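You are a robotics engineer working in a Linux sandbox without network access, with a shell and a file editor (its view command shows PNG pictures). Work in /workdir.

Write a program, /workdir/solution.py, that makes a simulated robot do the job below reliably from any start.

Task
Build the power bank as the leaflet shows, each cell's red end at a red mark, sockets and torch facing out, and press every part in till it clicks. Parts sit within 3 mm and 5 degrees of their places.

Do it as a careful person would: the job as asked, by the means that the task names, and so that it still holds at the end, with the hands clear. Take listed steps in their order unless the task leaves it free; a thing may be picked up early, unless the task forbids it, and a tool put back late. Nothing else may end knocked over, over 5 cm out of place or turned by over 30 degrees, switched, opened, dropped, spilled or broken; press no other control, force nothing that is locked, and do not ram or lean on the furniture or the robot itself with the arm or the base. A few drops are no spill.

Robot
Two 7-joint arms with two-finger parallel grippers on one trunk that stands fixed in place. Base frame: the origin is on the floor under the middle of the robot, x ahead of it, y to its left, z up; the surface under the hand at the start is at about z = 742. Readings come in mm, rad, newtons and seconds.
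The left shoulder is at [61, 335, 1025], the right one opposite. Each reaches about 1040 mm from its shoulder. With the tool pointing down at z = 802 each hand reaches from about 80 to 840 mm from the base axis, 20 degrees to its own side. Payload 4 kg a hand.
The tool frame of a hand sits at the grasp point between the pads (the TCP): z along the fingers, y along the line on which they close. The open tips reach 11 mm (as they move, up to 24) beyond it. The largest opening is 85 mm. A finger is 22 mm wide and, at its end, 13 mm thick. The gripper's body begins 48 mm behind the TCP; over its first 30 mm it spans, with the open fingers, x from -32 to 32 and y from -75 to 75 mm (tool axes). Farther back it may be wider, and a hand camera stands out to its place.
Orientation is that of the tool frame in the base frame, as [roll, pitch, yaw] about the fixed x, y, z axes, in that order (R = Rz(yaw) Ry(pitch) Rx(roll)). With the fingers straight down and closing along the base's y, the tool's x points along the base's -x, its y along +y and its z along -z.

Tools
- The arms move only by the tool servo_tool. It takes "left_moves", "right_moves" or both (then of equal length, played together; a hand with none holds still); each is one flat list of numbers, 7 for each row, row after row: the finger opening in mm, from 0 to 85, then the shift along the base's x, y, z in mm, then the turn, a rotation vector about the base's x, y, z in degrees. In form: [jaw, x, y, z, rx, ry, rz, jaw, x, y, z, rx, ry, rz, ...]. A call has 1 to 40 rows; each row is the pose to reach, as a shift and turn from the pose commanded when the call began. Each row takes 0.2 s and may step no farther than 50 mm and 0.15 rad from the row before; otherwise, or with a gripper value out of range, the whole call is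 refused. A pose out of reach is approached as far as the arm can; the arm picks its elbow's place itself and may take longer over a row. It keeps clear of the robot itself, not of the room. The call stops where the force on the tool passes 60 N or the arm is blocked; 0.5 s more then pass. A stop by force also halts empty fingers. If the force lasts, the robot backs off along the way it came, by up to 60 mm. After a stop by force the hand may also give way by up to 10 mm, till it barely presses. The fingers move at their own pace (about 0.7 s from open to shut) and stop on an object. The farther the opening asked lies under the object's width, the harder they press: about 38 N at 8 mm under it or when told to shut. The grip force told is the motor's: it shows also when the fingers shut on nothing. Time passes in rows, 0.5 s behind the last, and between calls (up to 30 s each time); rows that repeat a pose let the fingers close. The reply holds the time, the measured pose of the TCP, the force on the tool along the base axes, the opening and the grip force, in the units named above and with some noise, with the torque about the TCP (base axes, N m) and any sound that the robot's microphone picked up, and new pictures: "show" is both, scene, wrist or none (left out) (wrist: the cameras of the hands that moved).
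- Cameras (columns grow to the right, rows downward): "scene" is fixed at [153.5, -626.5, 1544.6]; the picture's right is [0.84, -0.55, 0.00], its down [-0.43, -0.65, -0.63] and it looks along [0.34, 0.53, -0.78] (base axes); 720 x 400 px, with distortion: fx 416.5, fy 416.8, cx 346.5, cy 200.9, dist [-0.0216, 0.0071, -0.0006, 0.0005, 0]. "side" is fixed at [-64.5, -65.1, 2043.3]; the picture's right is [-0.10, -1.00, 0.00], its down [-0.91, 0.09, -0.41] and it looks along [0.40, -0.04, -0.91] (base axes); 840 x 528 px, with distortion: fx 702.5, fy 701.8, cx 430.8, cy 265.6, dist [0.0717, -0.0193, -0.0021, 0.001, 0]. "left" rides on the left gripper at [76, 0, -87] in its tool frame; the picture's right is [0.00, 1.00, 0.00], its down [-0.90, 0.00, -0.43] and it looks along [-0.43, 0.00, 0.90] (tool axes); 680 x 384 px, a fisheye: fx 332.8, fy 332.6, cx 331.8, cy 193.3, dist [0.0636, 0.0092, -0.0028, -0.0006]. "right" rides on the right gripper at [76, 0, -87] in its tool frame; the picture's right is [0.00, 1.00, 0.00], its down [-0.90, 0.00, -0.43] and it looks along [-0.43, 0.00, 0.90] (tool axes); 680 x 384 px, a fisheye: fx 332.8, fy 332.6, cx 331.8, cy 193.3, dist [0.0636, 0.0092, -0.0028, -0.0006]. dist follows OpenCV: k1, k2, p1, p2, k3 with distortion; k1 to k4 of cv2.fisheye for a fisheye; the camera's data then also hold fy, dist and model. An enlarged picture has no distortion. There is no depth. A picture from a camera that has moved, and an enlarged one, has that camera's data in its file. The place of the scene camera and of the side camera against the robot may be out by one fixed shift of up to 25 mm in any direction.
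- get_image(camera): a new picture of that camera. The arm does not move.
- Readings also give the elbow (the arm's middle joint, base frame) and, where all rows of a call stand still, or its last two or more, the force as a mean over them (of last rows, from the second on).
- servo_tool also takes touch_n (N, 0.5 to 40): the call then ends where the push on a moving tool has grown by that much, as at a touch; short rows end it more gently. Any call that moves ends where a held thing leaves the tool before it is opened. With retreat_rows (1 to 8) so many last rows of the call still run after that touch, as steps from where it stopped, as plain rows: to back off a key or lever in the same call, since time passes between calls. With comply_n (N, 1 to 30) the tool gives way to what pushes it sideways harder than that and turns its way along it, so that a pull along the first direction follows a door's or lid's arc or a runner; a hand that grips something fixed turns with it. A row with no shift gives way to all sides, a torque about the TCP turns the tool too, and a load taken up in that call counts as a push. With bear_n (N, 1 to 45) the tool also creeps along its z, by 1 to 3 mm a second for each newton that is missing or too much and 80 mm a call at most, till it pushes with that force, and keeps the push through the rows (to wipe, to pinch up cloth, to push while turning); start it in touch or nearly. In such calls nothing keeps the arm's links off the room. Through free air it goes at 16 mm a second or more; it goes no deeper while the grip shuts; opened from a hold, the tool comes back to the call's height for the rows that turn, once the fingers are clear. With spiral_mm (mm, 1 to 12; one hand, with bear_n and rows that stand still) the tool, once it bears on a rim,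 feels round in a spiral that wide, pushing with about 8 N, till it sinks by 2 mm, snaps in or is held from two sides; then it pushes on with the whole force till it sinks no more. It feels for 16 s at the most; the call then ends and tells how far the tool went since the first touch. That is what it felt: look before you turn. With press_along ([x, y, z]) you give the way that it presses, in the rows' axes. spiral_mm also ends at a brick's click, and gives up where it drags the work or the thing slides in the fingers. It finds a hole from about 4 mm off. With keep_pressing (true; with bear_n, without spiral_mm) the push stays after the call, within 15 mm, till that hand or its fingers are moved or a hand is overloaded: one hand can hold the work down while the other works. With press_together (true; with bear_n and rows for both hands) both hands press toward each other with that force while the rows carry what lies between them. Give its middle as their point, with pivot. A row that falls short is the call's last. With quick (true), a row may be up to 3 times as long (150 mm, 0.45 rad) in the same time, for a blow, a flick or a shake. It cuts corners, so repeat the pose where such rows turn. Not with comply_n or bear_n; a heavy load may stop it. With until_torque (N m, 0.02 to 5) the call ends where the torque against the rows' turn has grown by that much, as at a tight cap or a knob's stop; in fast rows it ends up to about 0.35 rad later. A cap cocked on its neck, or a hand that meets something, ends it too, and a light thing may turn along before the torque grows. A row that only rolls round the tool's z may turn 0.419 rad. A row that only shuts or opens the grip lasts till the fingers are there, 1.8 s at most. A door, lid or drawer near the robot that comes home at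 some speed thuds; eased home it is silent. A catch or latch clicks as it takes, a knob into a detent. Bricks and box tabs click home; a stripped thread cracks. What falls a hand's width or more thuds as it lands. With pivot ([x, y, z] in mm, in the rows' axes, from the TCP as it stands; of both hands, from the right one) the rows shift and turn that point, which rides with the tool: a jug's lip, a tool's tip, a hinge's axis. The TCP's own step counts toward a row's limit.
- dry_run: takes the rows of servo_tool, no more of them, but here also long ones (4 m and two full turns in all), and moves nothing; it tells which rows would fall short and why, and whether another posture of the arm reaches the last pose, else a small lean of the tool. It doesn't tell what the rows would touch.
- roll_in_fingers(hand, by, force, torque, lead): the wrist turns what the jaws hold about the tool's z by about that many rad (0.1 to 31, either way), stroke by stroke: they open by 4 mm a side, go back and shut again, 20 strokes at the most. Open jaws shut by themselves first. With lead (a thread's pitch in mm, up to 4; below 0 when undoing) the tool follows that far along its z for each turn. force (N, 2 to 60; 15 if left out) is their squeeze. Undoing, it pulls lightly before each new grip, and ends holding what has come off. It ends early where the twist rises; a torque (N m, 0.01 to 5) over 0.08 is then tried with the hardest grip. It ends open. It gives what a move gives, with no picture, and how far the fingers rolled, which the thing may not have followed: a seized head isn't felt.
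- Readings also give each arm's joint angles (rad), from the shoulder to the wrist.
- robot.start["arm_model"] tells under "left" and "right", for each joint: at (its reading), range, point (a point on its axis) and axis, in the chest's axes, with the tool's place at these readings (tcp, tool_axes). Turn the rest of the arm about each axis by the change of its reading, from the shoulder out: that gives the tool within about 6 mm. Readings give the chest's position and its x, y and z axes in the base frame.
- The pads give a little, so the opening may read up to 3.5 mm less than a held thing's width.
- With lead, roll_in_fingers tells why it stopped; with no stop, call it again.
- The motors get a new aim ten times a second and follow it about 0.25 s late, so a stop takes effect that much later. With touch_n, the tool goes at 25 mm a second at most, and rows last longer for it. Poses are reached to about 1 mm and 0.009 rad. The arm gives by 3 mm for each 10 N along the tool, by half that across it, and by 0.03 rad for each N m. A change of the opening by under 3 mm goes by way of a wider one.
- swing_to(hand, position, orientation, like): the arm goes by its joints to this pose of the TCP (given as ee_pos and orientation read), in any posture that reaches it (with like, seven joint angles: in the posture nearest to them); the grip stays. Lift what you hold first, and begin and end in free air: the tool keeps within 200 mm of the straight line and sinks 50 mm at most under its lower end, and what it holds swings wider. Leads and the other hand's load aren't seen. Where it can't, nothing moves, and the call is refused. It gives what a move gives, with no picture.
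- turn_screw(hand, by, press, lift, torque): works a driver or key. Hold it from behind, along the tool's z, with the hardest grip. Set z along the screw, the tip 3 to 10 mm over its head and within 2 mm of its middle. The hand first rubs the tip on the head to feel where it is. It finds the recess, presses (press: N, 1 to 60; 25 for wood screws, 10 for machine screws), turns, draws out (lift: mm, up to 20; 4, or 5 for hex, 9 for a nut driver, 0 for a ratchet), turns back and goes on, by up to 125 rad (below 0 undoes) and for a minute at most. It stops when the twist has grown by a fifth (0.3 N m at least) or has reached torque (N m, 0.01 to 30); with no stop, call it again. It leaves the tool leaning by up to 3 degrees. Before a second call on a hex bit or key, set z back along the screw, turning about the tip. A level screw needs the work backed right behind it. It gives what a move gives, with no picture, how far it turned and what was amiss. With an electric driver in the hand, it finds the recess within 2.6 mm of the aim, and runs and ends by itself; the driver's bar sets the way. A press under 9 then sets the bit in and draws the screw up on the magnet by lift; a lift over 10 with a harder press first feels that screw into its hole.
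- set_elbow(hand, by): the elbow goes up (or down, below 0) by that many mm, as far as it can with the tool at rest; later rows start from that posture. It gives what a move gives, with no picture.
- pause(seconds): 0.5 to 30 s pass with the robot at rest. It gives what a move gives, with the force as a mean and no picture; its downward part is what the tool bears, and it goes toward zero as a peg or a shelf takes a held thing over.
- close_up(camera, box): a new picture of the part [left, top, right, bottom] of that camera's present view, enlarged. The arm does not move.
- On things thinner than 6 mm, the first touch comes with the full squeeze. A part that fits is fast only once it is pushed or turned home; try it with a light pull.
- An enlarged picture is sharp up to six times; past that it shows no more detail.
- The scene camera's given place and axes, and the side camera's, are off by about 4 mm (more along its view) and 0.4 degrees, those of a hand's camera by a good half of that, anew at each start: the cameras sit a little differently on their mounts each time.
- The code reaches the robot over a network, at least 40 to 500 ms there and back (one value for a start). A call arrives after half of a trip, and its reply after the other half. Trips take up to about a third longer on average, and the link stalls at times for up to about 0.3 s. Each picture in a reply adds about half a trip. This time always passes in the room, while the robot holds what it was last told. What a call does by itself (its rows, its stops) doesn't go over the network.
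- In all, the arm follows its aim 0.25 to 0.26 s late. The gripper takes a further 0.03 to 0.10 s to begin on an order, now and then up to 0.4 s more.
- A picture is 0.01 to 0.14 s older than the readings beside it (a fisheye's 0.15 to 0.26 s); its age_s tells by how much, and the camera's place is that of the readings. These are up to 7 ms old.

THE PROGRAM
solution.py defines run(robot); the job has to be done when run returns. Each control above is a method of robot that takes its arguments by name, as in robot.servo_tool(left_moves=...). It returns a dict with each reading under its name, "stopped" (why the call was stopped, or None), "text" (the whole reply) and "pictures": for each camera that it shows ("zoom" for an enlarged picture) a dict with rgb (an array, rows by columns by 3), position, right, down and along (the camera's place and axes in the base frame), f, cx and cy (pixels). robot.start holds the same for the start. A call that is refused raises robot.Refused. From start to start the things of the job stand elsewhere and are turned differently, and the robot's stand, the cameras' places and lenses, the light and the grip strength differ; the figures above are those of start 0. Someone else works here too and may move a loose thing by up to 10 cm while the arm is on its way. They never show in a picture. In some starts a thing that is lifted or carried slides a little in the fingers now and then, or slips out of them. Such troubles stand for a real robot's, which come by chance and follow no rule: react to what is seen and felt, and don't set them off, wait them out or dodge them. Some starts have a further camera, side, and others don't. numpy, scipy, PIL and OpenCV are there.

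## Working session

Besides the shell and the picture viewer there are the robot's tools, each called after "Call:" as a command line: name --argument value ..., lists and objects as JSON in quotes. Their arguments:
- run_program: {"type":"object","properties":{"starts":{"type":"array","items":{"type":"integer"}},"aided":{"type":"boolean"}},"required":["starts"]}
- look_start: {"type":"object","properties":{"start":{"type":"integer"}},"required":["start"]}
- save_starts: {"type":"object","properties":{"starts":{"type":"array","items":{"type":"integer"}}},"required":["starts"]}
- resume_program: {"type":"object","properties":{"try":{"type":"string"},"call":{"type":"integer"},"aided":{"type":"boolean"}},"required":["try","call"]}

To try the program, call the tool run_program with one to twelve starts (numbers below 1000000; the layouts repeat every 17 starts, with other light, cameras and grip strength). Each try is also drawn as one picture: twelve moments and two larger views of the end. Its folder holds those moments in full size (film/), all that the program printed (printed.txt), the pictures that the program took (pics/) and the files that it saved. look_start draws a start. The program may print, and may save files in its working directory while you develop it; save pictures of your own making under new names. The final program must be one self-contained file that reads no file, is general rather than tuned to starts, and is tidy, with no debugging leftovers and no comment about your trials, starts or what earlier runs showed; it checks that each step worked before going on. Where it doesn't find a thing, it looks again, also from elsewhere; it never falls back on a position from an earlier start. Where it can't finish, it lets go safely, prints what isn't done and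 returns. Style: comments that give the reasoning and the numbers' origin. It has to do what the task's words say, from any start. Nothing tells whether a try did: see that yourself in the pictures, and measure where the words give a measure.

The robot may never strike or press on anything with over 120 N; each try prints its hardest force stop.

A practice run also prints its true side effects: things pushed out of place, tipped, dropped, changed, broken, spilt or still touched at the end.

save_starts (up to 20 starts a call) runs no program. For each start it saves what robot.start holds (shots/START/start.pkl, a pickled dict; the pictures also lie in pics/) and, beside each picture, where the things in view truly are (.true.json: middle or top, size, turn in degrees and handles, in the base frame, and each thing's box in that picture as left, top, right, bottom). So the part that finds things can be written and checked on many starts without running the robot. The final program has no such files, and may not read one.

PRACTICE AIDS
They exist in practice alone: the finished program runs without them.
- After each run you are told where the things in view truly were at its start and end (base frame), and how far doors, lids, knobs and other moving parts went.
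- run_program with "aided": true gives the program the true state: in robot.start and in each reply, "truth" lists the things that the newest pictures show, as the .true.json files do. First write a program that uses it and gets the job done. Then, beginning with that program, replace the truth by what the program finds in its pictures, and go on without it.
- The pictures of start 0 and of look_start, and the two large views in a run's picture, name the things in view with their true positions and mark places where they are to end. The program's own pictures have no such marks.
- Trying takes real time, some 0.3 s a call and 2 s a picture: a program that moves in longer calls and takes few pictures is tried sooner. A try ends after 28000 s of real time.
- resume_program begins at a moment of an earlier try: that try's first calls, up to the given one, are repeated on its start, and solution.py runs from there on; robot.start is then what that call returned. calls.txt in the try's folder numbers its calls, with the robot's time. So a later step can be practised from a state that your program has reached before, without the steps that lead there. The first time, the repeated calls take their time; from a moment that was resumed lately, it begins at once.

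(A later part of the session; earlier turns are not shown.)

```bash
cd /workdir && for s in 228 229 232; do echo == $s; tail -n 40 runs/030_start$s/trace.txt | cut -c1-220; done
```

```text
== 228
[376 700]   left 0.0
[380 704]    fit stack m0.95 e0.97 [298.45 -33.21 741.7 ] y-93.4 t0.0 d [-0.18 -2.56 -0.  ] [-0.   -0.01 -1.44] pic [380]
[380 704] ===== grey deck (0, 0, 12) try 0 fast 4 4
[380 704] pick
[380 704]   plan left [0. 0. 0. 6. 0. 0. 0. 0.] [ 405.04 -164.83  741.79] y85.1 t0.5 ov 0.0 tool [ -0.  -0. 141.]
[384 709]    fit grey deck m0.96 e1.00 [ 405.42 -164.49  741.74] y84.9 t0.4 d [ 0.38 -0.34 -0.05] [ 0.15 -0.11 -0.14] pic [384]
[384 709]   plan left [0. 0. 0. 6. 0. 0. 0. 0.] [ 405.42 -164.49  741.74] y84.9 t0.4 ov 0.0 tool [ -0.  -0. 140.]
[386 714]    feel 5 free tool-goal [-0.18  0.22 -0.14] z 798.4 F [ 0.3  0.5 -0.5]
[386 714]    settle 1.2 n 0 [-0.18  0.22 -0.14] [0.45 0.31 0.2 ]
[388 715]    fit grey deck m0.98 e1.00 [ 405.37 -164.51  741.75] y84.9 t0.1 d [-0.02  0.04  0.01] [ 0.14 -0.29  0.03] pic [388]
[388 715]    fit grey deck m0.98 e1.00 [ 405.36 -164.49  741.74] y84.9 t0.1 d [ 0.01  0.01 -0.02] [ 0.04  0.01 -0.01] pic [388, 384]
[388 715]    settle 1 n 0 [-0.39  0.41 -0.14] [0.16 0.15 0.19]
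[389 718]    feel 4 free tool-goal [-0.23  0.1  -0.24] z 770.3 F [-0.5 -0.3  0.3]
[390 720]    grip 0 51.1 F [-0.4  0.3 -1.3]
[391 721] carry
[391 721]    to [373.49 -77.73 807.36] y86.6 t0.0 risk [0.6 0.6 0.6 0.6 0.6 0.6 0.7 0.8 0.8 0.9]
[394 734]    tidy 1 [  70.   45.   29.   92.  -27.   50. -117.] [  56.   43.    6.   91.   -6.   46. -134.] [ 167.   49. 1322.]
[397 736]    fit stack m0.84 e0.89 [298.51 -32.69 741.62] y-93.6 t0.0 d [-0.52  0.03 -0.08] [-0.    0.01 -0.15] pic [397]
[399 738]    fit grey deck m0.96 e1.00 [373.37 -77.31 778.05] y-93.5 t0.4 d [-0.04 -0.04 -0.38] [-0.02  0.07 -0.12] pic [399]
[399 738]   seated [298.53 -32.95 782.75] y86.6 t0.1 load [ 0.3  -0.04 29.05] y-179.9 t0.1
[399 738]    to [298.53 -32.95 804.75] y86.6 t0.1 risk [0.9 0.9 0.9 0.9 0.9 1.  1.  1.  1.  1. ]
[401 744] DROP grey deck 15.687415749463089
[402 745]    grip 65 65.9 F [ 0.  -0.1 -0.8]
[402 745] TROUBLE in install the grey deck was dropped for practice
[402 745] recover
[408 752]    fit stack m0.00 e0.08 [299.13 -33.33 741.7 ] y-93.5 t0.0 d [ 0.6   0.66 -0.  ] [-0.    0.    0.06] pic [408]
[414 764]    fit grey deck m0.95 e1.00 [298.04 -33.27 755.35] y-93.5 t0.3 d [-1.14 -0.    3.65] [-0.22  0.17 -1.51] pic [414]
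[414 764]    fit grey deck m0.46 e0.53 [299.52  -8.32 755.04] y86.5 t0.4 d [ 0.92 -0.61  3.34] [ 0.31  0.21 -1.48] pic [414]
[414 764]    fit grey deck m0.17 e0.65 [298.06 -33.26 755.46] y86.5 t0.2 d [ 1.14 -0.02  3.76] [ 0.21 -0.14 -1.5 ] pic [414]
[414 764]   scan - ['cell'] + [('grey deck', '[298.04 -33.27 755.35] y-93.5 t0.3')]
[417 778]    tidy 1 [ 23.  33. -51.  98.  28.  63.  64.] [ 40.  26. -24.  98.  12.  58.  79.] [ 268.  246. 1383.]
[419 779]    fit stack m0.01 e0.22 [297.99 -36.03 741.72] y-93.5 t0.0 d [ 3.37 -0.31  0.02] [-0.    0.    0.09] pic [419]
[425 783]    fit cell m0.73 e0.79 [408.54  38.68 737.18] y88.7 t2.0 d [ 3.3  -6.54 -4.52] [ 0.01 -2.04 -1.29] pic [425]
[425 783]    fit cell m0.04 e0.21 [409.09  38.92 736.42] y-92.3 t0.7 d [-3.53  7.09 -5.28] [-0.02  0.7  -2.26] pic [425]
[425 783]   scan - [] + [('cell', '[407.32  37.87 739.2 ] y88.7 t2.0')]
[429 794]    fit stack m0.01 e0.11 [298.41 -33.32 741.68] y-93.4 t0.0 d [ 0.63 -0.07 -0.02] [0.  0.  0.2] pic [429]
[433 798]   scan - [] + []
[433 798] find_stack
[435 803]    tidy 1 [  58.   29.   35.   85.  -17.   72. -111.] [  52.   28.   24.   84.  -12.   70. -116.] [ 175.  156. 1388.]
[521 925] real 730 cpu 80
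== 229
[489 958] ===== white deck (0, 0, 34) try 0 fast 9 9
[489 958] pick
[489 958]   plan left [  0. 180.   0.   6.   0.   0.   0.   0.] [519.78  75.23 740.1 ] y-93.9 t0.7 ov 0.0 tool [ -0.  -1. 115.]
[491 964]    tidy 1 [ 10.  40. -22.  89.  17.  54.  56.] [ 16.  39. -12.  89.  10.  53.  63.] [ 330.  288. 1350.]
[494 966]    fit white deck m0.93 e0.95 [520.43  75.93 740.43] y-94.0 t0.3 d [-0.73  0.6   0.33] [-0.37  0.01 -0.07] pic [494]
[494 966]   plan left [  0. 180.   0.   6.   0.   0.   0.   0.] [520.43  75.93 740.43] y-94.0 t0.3 ov 0.0 tool [ -0.  -0. 115.]
[496 972]    feel 5 free tool-goal [-0.57  0.91 -0.46] z 792.8 F [ 0.   0.2 -0.1]
[496 972]    settle 1.2 n 0 [-0.57  0.91 -0.46] [0.18 0.24 0.05]
[499 974]    fit white deck m0.98 e1.00 [520.49  75.72 740.15] y-93.9 t0.0 d [ 0.2   0.07 -0.28] [-0.25  0.09  0.09] pic [499]
[499 974]    fit white deck m0.96 e0.98 [520.46  75.84 740.11] y-93.9 t0.2 d [-0.11 -0.03 -0.04] [ 0.09  0.06 -0.02] pic [499, 494]
[501 978]    settle 1 n 2 [-0.15  0.05 -0.94] [ 0.02  0.08 -0.02]
[502 981]    feel 4 free tool-goal [ 0.09  0.2  -1.04] z 763.9 F [ 0.2 -0.4 -0.7]
[503 982]    grip 0 51.3 F [-0.3  0.7  0. ]
[504 984] carry
[504 984]    to [342.56  69.44 802.89] y-99.2 t0.0 risk [1.  1.  1.  0.9 0.7 0.5 0.3 0.3 0.4 0.6]
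[507 994]    fit stack m0.82 e0.89 [254.16  43.68 741.91] y-99.2 t0.0 d [-0.44  0.54  0.21] [-0.01 -0.    0.05] pic [507]
[509 996]    fit white deck m0.95 e0.99 [343.21  69.19 777.31] y-99.1 t0.3 d [ 0.55  0.49 -0.29] [-0.06 -0.08  0.05] pic [509]
[509 996]   seated [253.75  44.39 800.18] y-99.2 t0.1 load [ 0.67 -0.49 24.48] y-0.0 t0.1
[509 996]    to [253.75  44.39 822.18] y-99.2 t0.1 risk [0.6 0.7 0.8 0.9 0.9 1.  1.1 1.2 1.4 1.6]
[511 1003] DROP white deck 11.201959666025605
[512 1004]    grip 65 65.6 F [-0.6 -0.3  0.3]
[512 1004] TROUBLE in install the white deck was dropped for practice
[512 1004] recover
[518 1012]    fit stack m0.04 e0.24 [254.66  43.62 741.72] y-99.2 t0.0 d [-0.02  0.51  0.02] [-0.    0.   -0.03] pic [518]
[524 1020]    fit white deck m0.99 e1.00 [253.12  43.19 776.16] y-99.2 t0.1 d [ 1.63 -0.6   4.46] [-0.09  0.01  0.8 ] pic [524]
[524 1020]    fit white deck m0.32 e0.71 [253.12  43.2  776.06] y80.8 t0.1 d [-1.63  0.6   4.36] [ 0.08 -0.07  0.8 ] pic [524]
[524 1020]   scan - [] + [('white deck', '[253.12  43.19 776.16] y-99.2 t0.1')]
[527 1026]    fit stack m0.06 e0.30 [253.52  44.01 741.72] y-99.2 t0.0 d [-0.23 -0.68  0.02] [ 0.01  0.   -0.04] pic [527]
[531 1030]   scan - [] + []
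[535 1042]    fit stack m0.05 e0.30 [253.92  43.6  741.63] y-99.3 t0.0 d [ 0.12 -0.22 -0.07] [ 0.   0.  -0.1] pic [535]
[539 1046]   scan - [] + []
[539 1046] find_stack
[607 1160]    fit stack m0.12 e0.59 [253.78  43.78 740.87] y-99.2 t0.0 d [ 4.23  4.34 -0.83] [-0.03 -0.02 -3.17] pic [607]
[607 1160]    fit stack m0.02 e0.11 [258.24  69.71 741.31] y80.8 t0.0 d [-3.17 -6.07 -0.39] [ 0.04 -0.   -3.18] pic [607]
[607 1160]    fit stack m0.14 e0.58 [253.82  43.8  740.92] y80.8 t0.0 d [-4.2  -4.38 -0.78] [ 0.03  0.02 -3.17] pic [607]
[617 1180]    tidy 1 [  51.   37.   36.   72.  -21.   78. -106.] [  48.   36.   30.   71.  -18.   77. -109.] [ 228. -134. 1357.]
[621 1183]    fit stack m0.01 e0.02 [282.11  79.51 741.94] y58.5 t0.0 d [-0.64  9.99  0.24] [-0.    0.   14.51] pic [621]
[621 1183]    fit stack m0.01 e0.04 [270.14  55.66 741.76] y-131.9 t0.0 d [ 0.62 -1.15  0.06] [-0.   -0.    4.13] pic [621]
[621 1183]    fit stack m0.01 e0.03 [289.6   74.74 741.75] y-132.0 t0.0 d [-1.43 -1.36  0.05] [-0.    0.    3.99] pic [621]
[631 1200] real 931 cpu 81
== 232
[299 532]    HEARD snap
[299 532]    feel 19 touch tool-goal [-0.04  0.02 14.2 ] z 786.9 F [-0.9  1.3  3.7]
[300 534]   left 0.6999999999999318
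[303 537]    fit stack m0.96 e0.97 [394.96  26.83 741.18] y159.0 t0.0 d [-0.93 -2.72  0.08] [-0.    0.   -1.44] pic [303]
[303 537] ===== grey deck (0, 0, 12) try 0 fast 4 4
[303 537] pick
[303 537]   plan left [  1.   0. -12.   6.   0.   0.   0.   0.] [509.62  -9.97 741.27] y-90.1 t0.9 ov 0.0 tool [ -0.   1. 308.]
[307 546]    fit grey deck m0.97 e1.00 [509.87  -9.93 740.85] y-89.9 t0.5 d [-0.04  0.25 -0.42] [0.42 0.23 0.27] pic [307]
[307 546]   plan left [  1.   0. -12.   6.   0.   0.   0.   0.] [509.87  -9.93 740.85] y-89.9 t0.5 ov 0.0 tool [  0.   0. 308.]
[309 550]    feel 5 free tool-goal [-0.13  0.68 -0.61] z 797.0 F [ 0.2 -1.1  0.7]
[309 550]    settle 1.2 n 0 [-0.13  0.68 -0.61] [ 0.13 -0.06  0.27]
[311 552]    fit grey deck m0.97 e1.00 [510.18  -9.92 740.99] y-89.9 t0.2 d [-0.02  0.31  0.15] [ 0.26 -0.13 -0.02] pic [311]
[311 552]    fit grey deck m0.97 e1.00 [510.15  -9.92 740.96] y-89.9 t0.0 d [ 0.01 -0.02 -0.03] [ 0.2   0.01 -0.04] pic [311, 307]
[311 552]    settle 1 n 0 [-0.05  0.56 -0.65] [0.2  0.34 0.33]
[312 555]    feel 4 free tool-goal [-0.36 -0.66 -0.65] z 769.1 F [-0.1  0.2  0.2]
[313 557]    grip 0 51.4 F [-0.1 -0.5  2.2]
[314 558] carry
[314 558]    to [385.45 113.7  806.38] y-21.0 t0.0 risk [0.7 0.8 1.  1.  1.  1.  0.9 0.8 0.8 1. ]
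[317 568]    fit stack m0.77 e0.87 [395.4   26.64 741.04] y159.0 t0.0 d [-0.48  0.02 -0.06] [ 0.    0.01 -0.04] pic [317]
[319 569]    fit grey deck m0.76 e0.81 [396.43 109.79 776.07] y159.3 t1.9 d [ 0.54  0.37 -1.5 ] [-0.08 -2.16 -0.06] pic [319]
[319 569]   seated [383.35  31.7  782.41] y-21.0 t2.2 load [11.95  0.37 29.78] y-179.9 t2.2
[319 569]    to [383.35  31.7  804.41] y-21.0 t2.2 risk [1.  0.9 0.9 0.9 1.  1.  1.  1.1 1.1 1.1]
[321 576] DROP grey deck 12.384148434376385
[322 577]    grip 65 65.6 F [ 0.1  0.1 -0.1]
[322 577] TROUBLE in install the grey deck was dropped for practice
[322 577] recover
[327 583]    fit stack m0.00 e0.08 [398.17  22.47 741.1 ] y158.7 t0.0 d [-4.08  2.89  0.  ] [ 0.   -0.   -0.22] pic [327]
[333 593]    fit grey deck m0.95 e0.99 [393.98  26.91 754.07] y158.7 t0.2 d [0.12 1.36 2.97] [-0.12  0.09 -1.27] pic [333]
[333 593]    fit grey deck m0.56 e0.61 [417.35  17.81 753.94] y-21.3 t0.2 d [-0.25 -1.91  2.84] [ 0.13  0.14 -1.26] pic [333]
[333 593]    fit grey deck m0.13 e0.50 [394.01  26.85 754.02] y-21.3 t0.1 d [-0.06 -1.41  2.92] [ 0.02 -0.11 -1.27] pic [333]
[333 593]   scan - [] + [('grey deck', '[393.98  26.91 754.07] y158.7 t0.2')]
[335 602]    tidy 1 [ 12.  33. -46.  95.  26.  63.  66.] [ 34.  26. -12.  96.   6.  58.  84.] [ 285.  289. 1381.]
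[337 603]    fit stack m0.01 e0.21 [399.3   24.64 741.1 ] y159.0 t0.0 d [-4.36  0.47  0.  ] [ 0.   -0.    0.08] pic [337]
[341 606]   scan - [] + []
[345 617]    fit stack m0.01 e0.19 [399.79  24.67 741.1 ] y159.0 t0.0 d [-4.8   0.26  0.  ] [ 0.   -0.    0.06] pic [345]
[349 621]   scan - [] + []
[349 621] find_stack
[351 626]    tidy 1 [  63.   31.   43.   85.  -22.   73. -108.] [  46.   27.   14.   84.   -7.   70. -121.] [ 167.  137. 1383.]
[432 745]    tidy 1 [  9.  27.  33.  88. -15.  70. -64.] [  4.  26.  24.  87. -11.  69. -68.] [ 251. -303. 1400.]
[435 749] real 591 cpu 63
```

```bash
cd /workdir && for s in 228 229; do echo == $s; grep -n "TROUBLE\|DROP\|DUMB" runs/030_start$s/trace.txt | cut -c1-200; done; n=$(grep -n "in the way of the cell" runs/030_start228/trace.txt | head -1 | cut -d: -f1); sed -n "$((n-45)),$((n+25))p" runs/030_start228/trace.txt | cut -c1-200
```

```text
== 228
9:[19 74] TROUBLE in calibrate the views of the bottom shell disagree
248:[297 564] DROP cell 11.546762414404219
250:[298 565] TROUBLE in install the cell was dropped for practice
303:[334 621] TROUBLE in place something is in the way of the cell
365:[401 744] DROP grey deck 15.687415749463089
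367:[402 745] TROUBLE in install the grey deck was dropped for practice
== 229
150:[191 388] TROUBLE in check_both the cell has moved in the fingers
155:[192 390] TROUBLE in go the part slipped out of the fingers
428:[475 933] DUMB cell
430:[475 933] TROUBLE in secure the cell has not clicked in
462:[511 1003] DROP white deck 11.201959666025605
464:[512 1004] TROUBLE in install the white deck was dropped for practice
[308 576]    fit cell m0.03 e0.13 [311.76 -57.12 752.85] y-92.0 t2.1 d [ 3.91 -0.24 11.15] [ 0.05  2.07 -2.03] pic [308]
[308 576]    fit cell m0.08 e0.19 [311.68 -57.4  753.55] y-92.0 t9.7 d [ 5.23 -0.32 13.42] [ 0.05 -8.35 -2.01] pic [308]
[308 576]    fit cell m0.04 e0.18 [311.75 -58.33 751.75] y-91.8 t6.4 d [ 3.05 -0.25  8.68] [-0.04 11.64 -1.82] pic [308]
[308 576]   scan - [] + [('cell', '[311.76 -57.05 753.05] y87.9 t2.0')]
[308 576] ===== cell (35.5, 11, 2.7) try 1 fast 3 3
[308 576] pick
[308 576]   plan left [ 4.7  0.   0.   6.   5.  15.   0.   0. ] [311.76 -57.05 753.05] y87.9 t2.0 ov 0.7 tool [ -3.  15. 137.]
[310 580]    tidy 1 [ 34.  31. -25. 104.  16.  49.  33.] [ 43.  29. -11. 104.   7.  47.  42.] [ 242.  217. 1387.]
[312 582]    fit cell m0.62 e0.83 [311.66 -58.28 750.5 ] y87.9 t2.4 d [-1.31  0.06 -2.51] [-0.    4.35 -0.08] pic [312]
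[312 582]    fit cell m0.68 e0.92 [311.69 -58.58 750.68] y87.8 t3.7 d [-1.61  0.02 -2.31] [-0.01  5.64 -0.16] pic [312]
[312 582]    fit cell m0.70 e0.95 [311.68 -58.48 750.22] y87.8 t3.7 d [ 4.32  0.03 -2.26] [  0.01 -12.33  -0.16] pic [312]
[312 582]    fit cell m0.69 e0.93 [311.67 -58.03 750.25] y87.8 t1.4 d [-6.81  0.06 -1.6 ] [-0.04 21.42 -0.11] pic [312]
[312 582]   plan left [ 7.7  0.  16.2  6.  -5.  15.   0.   0. ] [311.66 -58.28 750.5 ] y87.9 t2.4 ov 2.6 tool [  3.  15. 139.]
[314 587]    feel 5 free tool-goal [ 0.08 -0.42 -0.14] z 807.2 F [0.1 0.6 0.6]
[314 587]    settle 1.2 n 0 [ 0.08 -0.42 -0.14] [-0.26  0.29 -0.35]
[317 590]    fit cell m0.52 e0.54 [311.54 -58.19 750.43] y88.6 t3.0 d [ 0.09  0.12 -0.06] [0.   0.65 0.78] pic [317]
[317 590]    fit cell m0.51 e0.56 [311.98 -60.25 752.61] y88.6 t4.6 d [-2.05 -0.4   2.03] [0.   2.19 0.78] pic [317]
[317 590]    fit cell m0.51 e0.56 [312.12 -61.02 753.43] y88.7 t5.2 d [ 1.33 -0.56  2.66] [  0.   -15.21   0.86] pic [317]
[317 590]    fit cell m0.54 e0.58 [311.75 -58.97 751.23] y88.5 t3.6 d [-5.39 -0.12  1.59] [-0.   19.25  0.68] pic [317]
[317 590]    fit cell m0.73 e0.76 [311.61 -58.43 750.62] y88.3 t3.2 d [-0.25 -0.08  0.17] [-0.    0.13 -0.39] pic [317, 312]
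[317 590]    settle 1 n 0 [-0.13 -0.73 -0.7 ] [ 0.53  0.26 -0.75]
[318 593]    feel 4 free tool-goal [ 0.56  0.7  -0.06] z 780.6 F [ 0.1 -0.3 -1.2]
[319 595]    grip 0 18.3 F [2.5 1.1 1.8]
[320 597] carry
[320 597]    to [359.81 -77.6  809.51] y88.5 t5.0 risk [1.  1.  1.  1.  0.9 0.9 0.8 0.7 0.7 0.6]
[323 608]    tidy 1 [  75.   44.   37.   98.  -39.   48. -108.] [  66.   41.   23.   98.  -27.   43. -118.] [ 144.   44. 1326.]
[326 611]    fit stack m0.88 e0.90 [300.67 -33.07 741.79] y-91.8 t0.0 d [-0.91 -0.53  0.09] [-0.   -0.   -0.38] pic [326]
[328 612]    fit cell m0.11 e0.44 [359.07 -96.13 778.56] y-91.7 t0.4 d [ 0.43  0.07 -0.17] [-0.01 -0.57 -0.  ] pic [328]
[328 612]    fit cell m0.11 e0.44 [359.05 -96.83 777.99] y-91.6 t0.8 d [-3.85  0.07 -1.18] [-0.01 -1.    0.08] pic [328]
[328 612]    fit cell m0.10 e0.44 [359.06 -95.53 779.05] y-91.6 t0.1 d [4.81 0.05 0.76] [-0.   -0.19  0.05] pic [328]
[328 612]    fit cell m0.11 e0.44 [359.04 -97.28 777.6 ] y-91.6 t1.1 d [1.24 0.08 2.86] [-0.01 -1.28  0.11] pic [328]
[328 612]    fit cell m0.11 e0.44 [359.06 -96.41 778.34] y-91.7 t0.7 d [-2.02  0.07 -3.73] [-0.01 11.13  0.02] pic [328]
[328 612]    fit cell m0.11 e0.45 [359.07 -96.11 778.58] y-91.7 t0.2 d [2.33 0.07 3.62] [ -0.   -12.37   0.01] pic [328]
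[328 612]   seated [311.05 -50.48 775.56] y88.2 t4.4 load [-15.96   0.07  32.49] y-180.0 t4.4
[328 612] place
[328 612]    to [311.05 -50.48 797.56] y88.2 t4.4 risk [0.6 0.6 0.7 0.8 0.9 0.9 1.  1.  1.  1. ]
[331 618]    fit stack m0.77 e0.92 [300.6 -32.8 741.8] y-91.8 t0.0 d [-0.26 -0.09  0.1 ] [ 0.  0. -0.] pic [331]
[333 619]    fit cell m0.10 e0.45 [310.37 -68.79 765.76] y-91.8 t0.3 d [ 0.57 -0.2  -0.51] [ 0.02 -0.32  0.42] pic [333]
[333 619]    fit cell m0.10 e0.45 [310.37 -69.58 765.09] y-91.9 t0.4 d [-3.61 -0.17 -1.56] [ 0.02 -0.82  0.35] pic [333]
[333 619]    fit cell m0.10 e0.44 [310.36 -68.04 766.39] y-91.8 t0.7 d [ 4.8  -0.23  0.5 ] [0.02 0.15 0.43] pic [333]
[333 619]    fit cell m0.10 e0.45 [310.39 -70.06 764.66] y-91.9 t0.6 d [ 1.55 -0.13  2.4 ] [ 0.01 -1.14  0.27] pic [333]
[333 619]    fit cell m0.10 e0.44 [310.34 -69.27 765.35] y-91.8 t0.3 d [-1.86 -0.2  -4.37] [ 0.02 11.23  0.43] pic [333]
[333 619]    fit cell m0.10 e0.45 [310.39 -68.84 765.71] y-91.9 t0.5 d [ 2.69 -0.18  3.35] [  0.01 -12.12   0.36] pic [333]
[333 619]   seated [311.31 -49.83 776.18] y87.7 t4.1 load [-16.49  -0.13  33.04] y179.6 t4.1
[334 621]    feel 5 touch tool-goal [-0.01 -0.07  3.32] z 795.5 F [-0.5  0.3  0.1]
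[334 621] TROUBLE in place something is in the way of the cell
[334 621] recover
[334 621] set_aside
[334 621]    to [406.8   42.8  805.48] y87.9 t4.1 risk [1.  1.  1.  0.9 0.7 0.4 0.3 0.4 0.3 0.3]
[336 632]    feel 3 touch tool-goal [-0.3   0.4   8.42] z 773.9 F [0.  0.7 0.6]
[336 632] let_go
[337 633]    grip 25 25.1 F [0.  0.8 0.6]
[344 642]    fit stack m0.98 e0.99 [300.31 -33.12 741.66] y-91.8 t0.0 d [ 0.33 -0.28 -0.04] [-0.   -0.01  0.09] pic [344]
[346 644]   scan - [] + []
[346 644] ===== cell (35.5, 11, 2.7) try 2 fast 3 3
[346 644] pick
[346 644]   plan left [  0. 180.   0.   6.   0.   0.   0.   0.] [460.1  188.1  745.41] y-6.6 t0.3 ov 0.0 tool [ -0.  -0. 194.]
[349 649]    fit cell m0.95 e0.97 [460.9  188.66 745.8 ] y-6.6 t2.4 d [0.73 0.65 0.38] [-0.   -2.15  0.01] pic [349]
[349 649]   plan left [  0. 180.   0.   6.   0.   0.   0.   0.] [460.9  188.66 745.8 ] y-6.6 t2.4 ov 0.0 tool [ -0.  -2. 194.]
[351 654]    feel 5 free tool-goal [-0.02 -0.33 -0.04] z 802.8 F [1.1 0.7 0.4]
[351 654]    settle 1.2 n 0 [-0.02 -0.33 -0.04] [ 0.24 -0.2   0.14]
[354 656]    fit cell m0.93 e0.95 [460.96 188.69 745.01] y-6.6 t1.1 d [ 0.02  0.04 -0.79] [0.   1.27 0.  ] pic [354]
[354 656]    fit cell m0.96 e0.98 [460.33 188.73 744.13] y-6.6 t0.5 d [-0.65 -0.03 -0.87] [ 0.    0.6  -0.01] pic [354, 349]
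[355 658]    settle 1 n 1 [ 0.01 -0.5  -0.01] [ 0.05 -0.38  0.08]
[356 660]    feel 4 free tool-goal [ 0.44 -0.17  0.18] z 773.4 F [-0.4 -0.4  0.8]
[357 662]    grip 0 18.5 F [-0.2 -0.5  0.4]
[358 664] carry
[358 664]    to [362.75   4.99 807.97] y-91.8 t0.0 risk [1.  1.  1.  1.  1.  0.9 0.9 0.9 0.7 0.6]
[362 674]    fit stack m0.88 e0.91 [300.96 -33.31 741.85] y-91.8 t0.0 d [0.17 0.66 0.15] [-0.    0.   -0.03] pic [362]
[364 676]    fit cell m0.90 e0.93 [362.77   5.35 778.03] y-91.7 t0.4 d [-0.39 -0.11 -0.3 ] [0.01 0.53 0.11] pic [364]
[364 676]   seated [310.93 -69.9  773.97] y-91.9 t0.5 load [-1.04  0.11 29.56] y-0.1 t0.5
```

```bash
cd /workdir && n=$(grep -n "has moved in the fingers" runs/030_start229/trace.txt | head -1 | cut -d: -f1); sed -n "$((n-25)),$((n+25))p" runs/030_start229/trace.txt | cut -c1-200; cat src/50_arm.py
```

```text
[169 338]    fit stack m0.87 e0.87 [260.69  44.2  741.83] y-100.0 t0.0 d [ 0.23 -0.13  0.13] [ 0.   -0.    0.11] pic [169]
[169 338] ===== cell (-35.5, 11, 2.7) try 0 fast 1 1
[169 338] pick
[169 338]   plan left [  0. 180.   0.   6.   0.   0.   0.   0.] [356.75 239.29 746.42] y121.6 t2.5 ov 0.0 tool [ -2.  -1. 316.]
[172 352]    tidy 1 [  65.   30.   59.  122.  -35.   48. -104.] [  48.   23.   34.  121.  -19.   42. -121.] [ 157.  137. 1384.]
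[175 355]    fit cell m0.99 e1.00 [356.28 239.33 747.21] y121.8 t1.5 d [0.25 0.38 0.8 ] [ 0.   -0.95  0.19] pic [175]
[175 355]    fit cell m0.02 e0.81 [312.34 301.81 744.96] y84.5 t2.5 d [-0.13  0.58  0.03] [ 0.   -1.48 -0.06] pic [175]
[175 355]   plan left [  0. 180.   0.   6.   0.   0.   0.   0.] [356.28 239.33 747.21] y121.8 t1.5 ov 0.0 tool [ -1.  -1. 317.]
[177 360]    feel 5 free tool-goal [0.12 0.07 0.42] z 804.7 F [ 0.9  0.4 -0.2]
[177 360]    settle 1.2 n 0 [0.12 0.07 0.42] [ 0.27  0.41 -0.04]
[180 363]    fit cell m0.94 e0.95 [356.05 238.98 746.96] y121.9 t2.3 d [-0.16  0.39 -0.26] [0.   0.78 0.12] pic [180]
[180 363]    fit cell m0.97 e0.98 [356.2  238.93 746.74] y122.0 t2.4 d [-0.12 -0.1  -0.23] [0.   0.09 0.08] pic [180, 175]
[180 363]    settle 1 n 0 [ 0.66 -0.36  1.12] [ 0.97  0.71 -0.23]
[181 366]    feel 4 free tool-goal [-0.56  0.14  0.2 ] z 776.0 F [ 1.3 -0.1 -0.3]
[182 368]    grip 0 18.3 F [ 1.2 -0.3  0.1]
[183 369] carry
[183 369]    to [327.83  73.02 808.01] y-100.0 t0.0 risk [1.  1.  1.  1.  1.  0.8 0.4 0.5 0.5 0.5]
[186 384]    tidy 1 [ 21.  34. -32. 119.  31.  34.  26.] [ 41.  30.  -4. 120.   4.  30.  53.] [ 283.  251. 1372.]
[189 386]    fit stack m0.89 e0.91 [261.07  43.76 742.15] y-100.0 t0.0 d [0.36 0.45 0.45] [-0.01 -0.   -0.03] pic [189]
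[191 388]    fit cell m0.01 e0.07 [327.27  70.51 778.05] y-100.9 t1.1 d [ 2.34 -0.41 -0.75] [ 0.02  1.52 -0.6 ] pic [191]
[191 388]    fit cell m0.00 e0.02 [328.85  78.31 778.69] y-100.7 t0.5 d [-0.62 -0.24 -0.06] [ 0.01 -0.08 -0.48] pic [191]
[191 388]    fit cell m0.02 e0.08 [326.77  68.37 778.45] y-101.0 t0.3 d [-0.46 -0.52 -0.36] [ 0.04  0.24 -0.78] pic [191]
[191 388]    fit cell m0.06 e0.16 [327.16  69.9  773.89] y-100.7 t1.3 d [ 2.93 -0.42 -0.91] [ 0.03  1.64 -0.47] pic [191]
[191 388]    fit cell m0.00 e0.00 [327.86  74.14 778.82] y-100.7 t12.3 d [ 0.64 -0.47 -0.17] [ 0.01  0.65 -0.45] pic [191]
[191 388]    fit cell m0.00 e0.02 [327.56  71.36 778.7 ] y-100.8 t12.5 d [-0.52 -0.27 -0.05] [ 0.02 -0.05 -0.45] pic [191]
[191 388] TROUBLE in check_both the cell has moved in the fingers
[191 388] recover
[191 388] set_aside
[191 388]    to [342.23 -72.64 803.01] y-70.3 t0.0 risk [0.5 0.4 0.4 0.6 0.6 0.7 0.7 0.6 0.4 0.1]
[192 390]    STOPPED stopped in row 1 (left hand): the held thing left the tool; the commanded pose is now the measured one
[192 390] TROUBLE in go the part slipped out of the fingers
[192 390] recover
[198 398]    fit stack m0.91 e0.92 [260.52  44.23 741.82] y-100.0 t0.0 d [-0.37 -0.63  0.12] [-0.   -0.   -0.01] pic [198]
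[202 402]    fit cell m0.94 e0.95 [329.49  75.47 739.81] y-98.9 t0.6 d [-1.36 -0.76 -1.89] [ 0.   -0.6   1.06] pic [202]
[202 402]    fit cell m0.05 e0.22 [329.52  75.72 739.23] y81.0 t0.9 d [ 1.62  0.77 -2.47] [-0.02  0.93  1.04] pic [202]
[202 402]   scan - [] + [('cell', '[329.49  75.47 739.81] y-98.9 t0.6')]
[202 402] ===== cell (-35.5, 11, 2.7) try 2 fast 1 1
[202 402] pick
[202 402]   plan left [  0. 180.   0.   6.   0.   0.   0.   0.] [312.93 301.89 744.94] y84.5 t1.0 ov 0.0 tool [  1.  -0. 272.]
[206 414]    fit cell m0.98 e0.98 [312.57 302.36 746.04] y84.9 t2.4 d [0.46 0.4  1.09] [ 0.   -1.39  0.4 ] pic [206]
[206 414]   plan left [  0. 180.   0.   6.   0.   0.   0.   0.] [312.57 302.36 746.04] y84.9 t2.4 ov 0.0 tool [  2.  -0. 274.]
[208 420]    feel 5 free tool-goal [-0.86 -0.57 -0.88] z 802.2 F [0.2 0.4 0.2]
[208 420]    settle 1.2 n 0 [-0.86 -0.57 -0.88] [-0.22  0.11  0.17]
[211 422]    fit cell m0.99 e0.99 [312.09 302.02 745.14] y85.0 t1.0 d [-0.42  0.45 -0.88] [0.   1.44 0.04] pic [211]
[211 422]    fit cell m0.98 e0.99 [312.16 301.86 744.89] y85.0 t0.8 d [-0.16 -0.08 -0.25] [-0.    0.15  0.08] pic [211, 206]
[212 424]    settle 1 n 1 [-0.39  0.76  0.43] [-0.13  0.1   0.04]
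[213 427]    feel 4 free tool-goal [0.17 0.26 0.13] z 774.1 F [-0.1  1.   0.7]
[214 428]    grip 0 18.3 F [ 0.3  0.1 -0.5]
[215 430] carry
[215 430]    to [327.68  73.01 808.11] y-100.0 t0.0 risk [1.  1.  1.  1.  1.  1.  0.8 0.9 1.  1. ]
[218 442]    tidy 1 [ 26.  33. -25. 119.  25.  33.  32.] [ 34.  31. -13. 119.  13.  31.  43.] [ 267.  235. 1376.]


# ---------------------------------------------------------------- arms
UPPER_ARM, FOREARM, HAND = 421, 314, 310  # link lengths, as in robot.start['arm_model']
PARKING = {'left': 360, 'right': -450}  # y; a wall stands left of the table


class Trouble(Exception):
    """A step went wrong; it is taken up again from a fresh look."""


class Failure(Exception):
    """The job cannot be finished."""


def backed(T, distance):
    """The tool pose drawn back along the fingers."""
    return T @ pose((0, 0, -distance))


class Arm:
    """One arm with its gripper and its hand camera."""

    def __init__(self, robot, side):
        self.robot, self.side, self.reply = robot, side, robot.start
        self.sign = 1 if side == 'right' else -1
        self.shoulder = np.add(robot.start['arm_model'][side]['point'][1], robot.start['chest position'])
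        self.aim = self.tool  # the commanded pose, from which rows count
        self.jaw, self.width = 85, 0  # the opening asked for; that of the load
        self.load = None  # what the fingers hold: (kind, its pose in the tool frame)
        self.snaps = self.pops = 0  # how often a part was heard to click in, and to spring out
        self.lens, self.gain = robot.start['pictures'][side], 1.0
        axes = Rotation.from_matrix(np.transpose([self.lens[key] for key in ('right', 'down', 'along')]))
        self.stated = inverse(self.tool) @ pose(self.lens['position'], axes.as_rotvec(degrees=True))
        self.mount = self.stated  # the camera's pose in the tool frame

    def read(self, name):
        return np.array(self.reply[f'{self.side}_{name}'])

    @property
    def tool(self):
        return pose(self.read('ee_pos'), Rotation.from_euler('xyz', self.read('orientation')).as_rotvec(degrees=True))

    @property
    def joints(self):
        return np.degrees(self.read('joint angles'))

    def turn_to(self, T):
        """The angle between the commanded pose and that one."""
        return norm(turn_of(T @ inverse(self.aim)))

    def call(self, control, **arguments):
        try:
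            self.reply = getattr(self.robot, control)(**arguments)
        except self.robot.Refused as refusal:
            raise Trouble(f'{control} was refused: {refusal}') from refusal
        heard = str(self.reply.get('heard'))
        self.snaps += heard.count('snap')
        self.pops += heard.count('pop')

    # The wrist's roll counts from the line from shoulder to wrist. Its joint
    # is in the middle at 180 degrees and ends near 5 and 355.

    def wrist(self, T):
        return apply(T, (0, 0, -HAND)) - self.shoulder

    def bearing(self, T):
        return np.degrees(np.arctan2(*self.wrist(T)[1::-1]))

    def unfold(self, T):
        """A tool pose as x, y, z, lean about x and y, and roll."""
        axis = np.cross((0, 0, -1), T[:3, 2])
        lean = unit(axis) * np.degrees(np.arcsin(norm(axis)))
        return np.r_[T[:3, 3], lean[:2], (yaw_of(pose(turn=-lean) @ T @ DOWN) - self.bearing(T)) % 360]

    def fold(self, numbers):
        T = pose(numbers[:3], (*numbers[3:5], 0)) @ DOWN
        return T @ pose(turn=(0, 0, -self.bearing(T) - numbers[5]))

    def cramped(self, T):
        """By about how many mm the wrist is too near the shoulder: the elbow's
        range ends at 243 mm, and an upright upper arm is a singular posture."""
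        wrist = self.wrist(T)
        span = norm(wrist)
        opposite = np.clip((UPPER_ARM ** 2 + span ** 2 - FOREARM ** 2) / (2 * UPPER_ARM * span), -1, 1)
        slope = np.degrees(np.arcsin(wrist[2] / span) + np.arccos(opposite))
        return max(0, 256 - span, 4 * (slope - 80))

    def strain(self, T):
        """0 for a pose that the arm takes with ease; it grows toward the limits."""
        stretched = max(0, norm(self.wrist(T)) - (UPPER_ARM + FOREARM - 20))
        rolled = max(0, abs(self.unfold(T)[5] - 180) - 145)
        other = PARKING['left' if self.side == 'right' else 'right']
        across = max(0, self.sign * (T[1, 3] - other) + 190)
        return self.cramped(T) + stretched + rolled ** 2 / 40 + across

    def plumb(self, T):
        """The pose with its fingers straight down."""
        return self.fold(self.unfold(T) * (1, 1, 1, 0, 0, 1))

    def eased(self, T, centre):
        """The pose leaned about a point, just enough for the wrist to be comfortable."""
        outward = np.cross((0, 0, 1), unit(self.wrist(T) * (1, 1, 0)))
        poses = [turned(centre, outward * lean) @ T for lean in range(-18, 19, 3)]
        return min(poses, key=lambda P: self.strain(P) + 0.1 * norm(turn_of(P @ inverse(T))))

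    def play(self, poses, **options):
        """Runs through the poses, one to a row. False if the robot stopped on the way."""
        for first in range(0, len(poses), 40):
            chunk = poses[first:first + 40]
            rows = [[self.jaw, *(T - self.aim)[:3, 3], *turn_of(T @ inverse(self.aim))] for T in chunk]
            self.call('servo_tool', **{f'{self.side}_moves': np.ravel(rows).tolist()}, **options)
            self.aim = self.tool if self.reply['stopped'] else chunk[-1]
            if self.load and (self.read('opening') < self.width - 4 or 'left the tool' in str(self.reply['stopped'])):
                self.load = None
                raise Trouble('the part slipped out of the fingers')
            if self.reply['stopped']:
                return False
        return True

    def go(self, *goals, intrusion=lambda T: 0, too_low=lambda T: 0):
        """Moves through free air from goal to goal and comes to rest. Between them it
        gives way to its own shoulder, to what stands at the back and to what is below."""
        here = self.unfold(self.aim)
        joint = self.sign * self.joints[6] + 180
        here[5] = joint + wrap(here[5] - joint)
        poses = []
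        for goal in goals:
            there = self.unfold(goal)
            if abs(wrap(there[5] - here[5])) < 12:  # not a full turn for a small correction
                there[5] = here[5] + wrap(there[5] - here[5])
            allowed = {f: max(0, f(self.fold(here)), f(goal)) for f in (self.cramped, intrusion, too_low)}

            def between(t):
                numbers = here + (there - here) * t
                for f in (intrusion, self.cramped, self.cramped, self.cramped, too_low):
                    T = self.fold(numbers)
                    way = (-1, 0, 0) if f is intrusion else (0, 0, 1) if f is too_low else self.wrist(T) * (1, 1, 0)
                    numbers[:3] += unit(np.array(way)) * max(0, f(T) - allowed[f])
                return self.fold(numbers)

            # The robot allows 50 mm and 8.6 degrees a row. A load goes slowly, so that it
            # does not fly or roll far if it is lost. The speed swells and fades like a sine.
            pace = 10 if self.load else 40
            shares = np.linspace(0, 1, int(abs(there - here).max() / 3) + 2)
            line = [between(t) for t in shares]
            rows = np.cumsum([0] + [max(norm((b - a)[:3, 3]) / pace, norm(turn_of(b @ inverse(a))) / 7.5)
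                                    for a, b in zip(line, line[1:])])
            phases = np.linspace(0, np.pi, int(rows[-1] * np.pi / 2) + 3)[1:-1]
            poses += [between(t) for t in np.interp(rows[-1] * (1 - np.cos(phases)) / 2, rows, shares)] + [goal]
            here = there
        if not self.play(poses + poses[-1:] * 2):
            raise Trouble(f'the {self.side} arm was stopped on its way')
        if norm((self.tool - self.aim)[:3, 3]) > 10 or self.turn_to(self.tool) > 3:
            self.aim = self.tool
            raise Trouble(f'the {self.side} arm did not reach its goal')

    def feel(self, goal, force, pace):
        """Creeps to the goal by pace mm a row. True if the push grew by that force first."""
        shift, turn = (goal - self.aim)[:3, 3], turn_of(goal @ inverse(self.aim))
        count = int(max(norm(shift) / pace, norm(turn))) + 1
        start = pose(turn=turn_of(self.aim))
        return not self.play([pose(self.aim[:3, 3] + shift * t, turn * t) @ start
                              for t in np.arange(1, count + 1) / count], touch_n=force)

    def settle(self, goal, within):
        """Every move ends about half a millimetre off, each time anew. So the move is
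        repeated till the hand happens to be near enough, and the mean miss is made up
        for. The demand eases slowly, so that the last try is not just any one."""
        if self.turn_to(goal) > 3 or norm((goal - self.aim)[:3, 3]) > 10:
            self.go(goal)
        for tries in range(30):
            miss = (self.tool - goal)[:3, 3]
            if norm(miss * (1, 1, 0.5)) < within * (1 + tries / 20):
                return
            self.aim = pose((self.tool - self.aim)[:3, 3] / (tries + 3)) @ self.aim
            self.play([raised(goal, 0.6), goal, goal])

    def grip(self, jaw):
        self.jaw = jaw
        self.play([self.aim] * 2)

    def tidy(self):
        """Brings the elbow back to the top, where the roll has its full range."""
        for _ in range(3):
            sideways = np.cross((0, 0, 1), unit(self.wrist(self.aim) * (1, 1, 0)))
            if abs((self.read('elbow') - self.shoulder) @ sideways) > 70:
                self.call('set_elbow', hand=self.side, by=100)

    def park(self):
        """Waits high at its own side of the table."""
        goal = flat(460, PARKING[self.side], 980, 90 * self.sign) @ DOWN
        if norm((self.aim - goal)[:3, 3]) > 20:
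            self.go(raised(self.aim, max(0, 880 - self.aim[2, 3])), goal)

    def wake(self):
        """Takes the elbow-up posture from which all later moves are planned."""
        if min(self.joints[[1, 5]]) < 0:
            goal = flat(520, -335 * self.sign, 1000, 90 * self.sign) @ DOWN
            like = np.radians([0, 25, 0, 85, 0, 70, -90])
            self.call('swing_to', hand=self.side, position=goal[:3, 3].tolist(), like=like.tolist(),
                      orientation=Rotation.from_matrix(goal[:3, :3]).as_euler('xyz').tolist())
            self.aim = self.tool
        self.park()
        self.tidy()

    def look(self, points=None, margin=8):
        """The whole view, or a close-up of the points with a margin in mm."""
        for _ in range(4):  # the arm creeps on for a moment after a move
            before = self.tool
            self.call('pause', seconds=0.5)
            if norm(apply(self.tool, (0, 0, 80)) - apply(before, (0, 0, 80))) < 0.2:
                break
        # The tool's reading and the mount give a steadier place than the picture tells.
        place = self.tool @ self.mount
        if points is None:
            data = self.robot.get_image(camera=self.side)['pictures'][self.side]
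        else:
            pixels, size = Picture(self.lens, place, [], 1).project(points), np.array(self.lens['rgb'].shape[1::-1])
            low, high = np.clip(pixels.min(0), 0, size), np.clip(pixels.max(0), 0, size)
            half = np.maximum((high - low) / 2 + margin * self.lens['f'] / norm(points.mean(0) - place[:3, 3]), 50)
            box = np.r_[np.maximum((low + high) / 2 - half, 0), np.minimum((low + high) / 2 + half, size)]
            data = self.robot.close_up(camera=self.side, box=box.astype(int).tolist())['pictures']['zoom']
        bodies = [(gripper(self.read('opening')), self.tool)]
        if self.load:
            bodies.append((SHAPES[self.load[0]], self.tool @ self.load[1]))
        picture = Picture(data, place, bodies, self.gain)
        self.gain = picture.gain
        return picture

    def calibrate(self, solids, T, views):
        """Fits the camera's mount to (tool pose, picture) views of one shape that
        lies level, and gives the shape's pose. The spread holds the mount near the
        stated one, to twice the stated error, and the shape at its felt height."""
        mount = self.mount
        spread = np.array([5, 5, 5, 0.3, 0.3, 0.3, 30, 30, 0.02, 0.05, 0.05, 10])
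        for reach in (9, 4, 1.5, 1.2):
            rows = []
            for tool, picture in views:
                picture.place = tool @ mount
                points, across, found, clear = picture.edges(solids, T, reach)
                levers = np.hstack([-lever(points, across, picture.place), lever(points, across, T)])
                rows.append((levers, found, clear))
            off = inverse(self.stated) @ mount
            step = solve(*map(np.concatenate, zip(*rows)), np.r_[off[:3, 3], turn_of(off), np.zeros(6)], spread, reach)
            mount, T = mount @ pose(step[:3], step[3:6]), T @ pose(step[6:9], step[9:])
        tool, picture = views[-1]
        picture.place = tool @ mount
        if fit(solids, T, [picture], spread=[0.01] * 6, reaches=[1.2])[1] < 0.6:
            raise Trouble('the views of the bottom shell disagree')
        self.mount = mount
        return T
```

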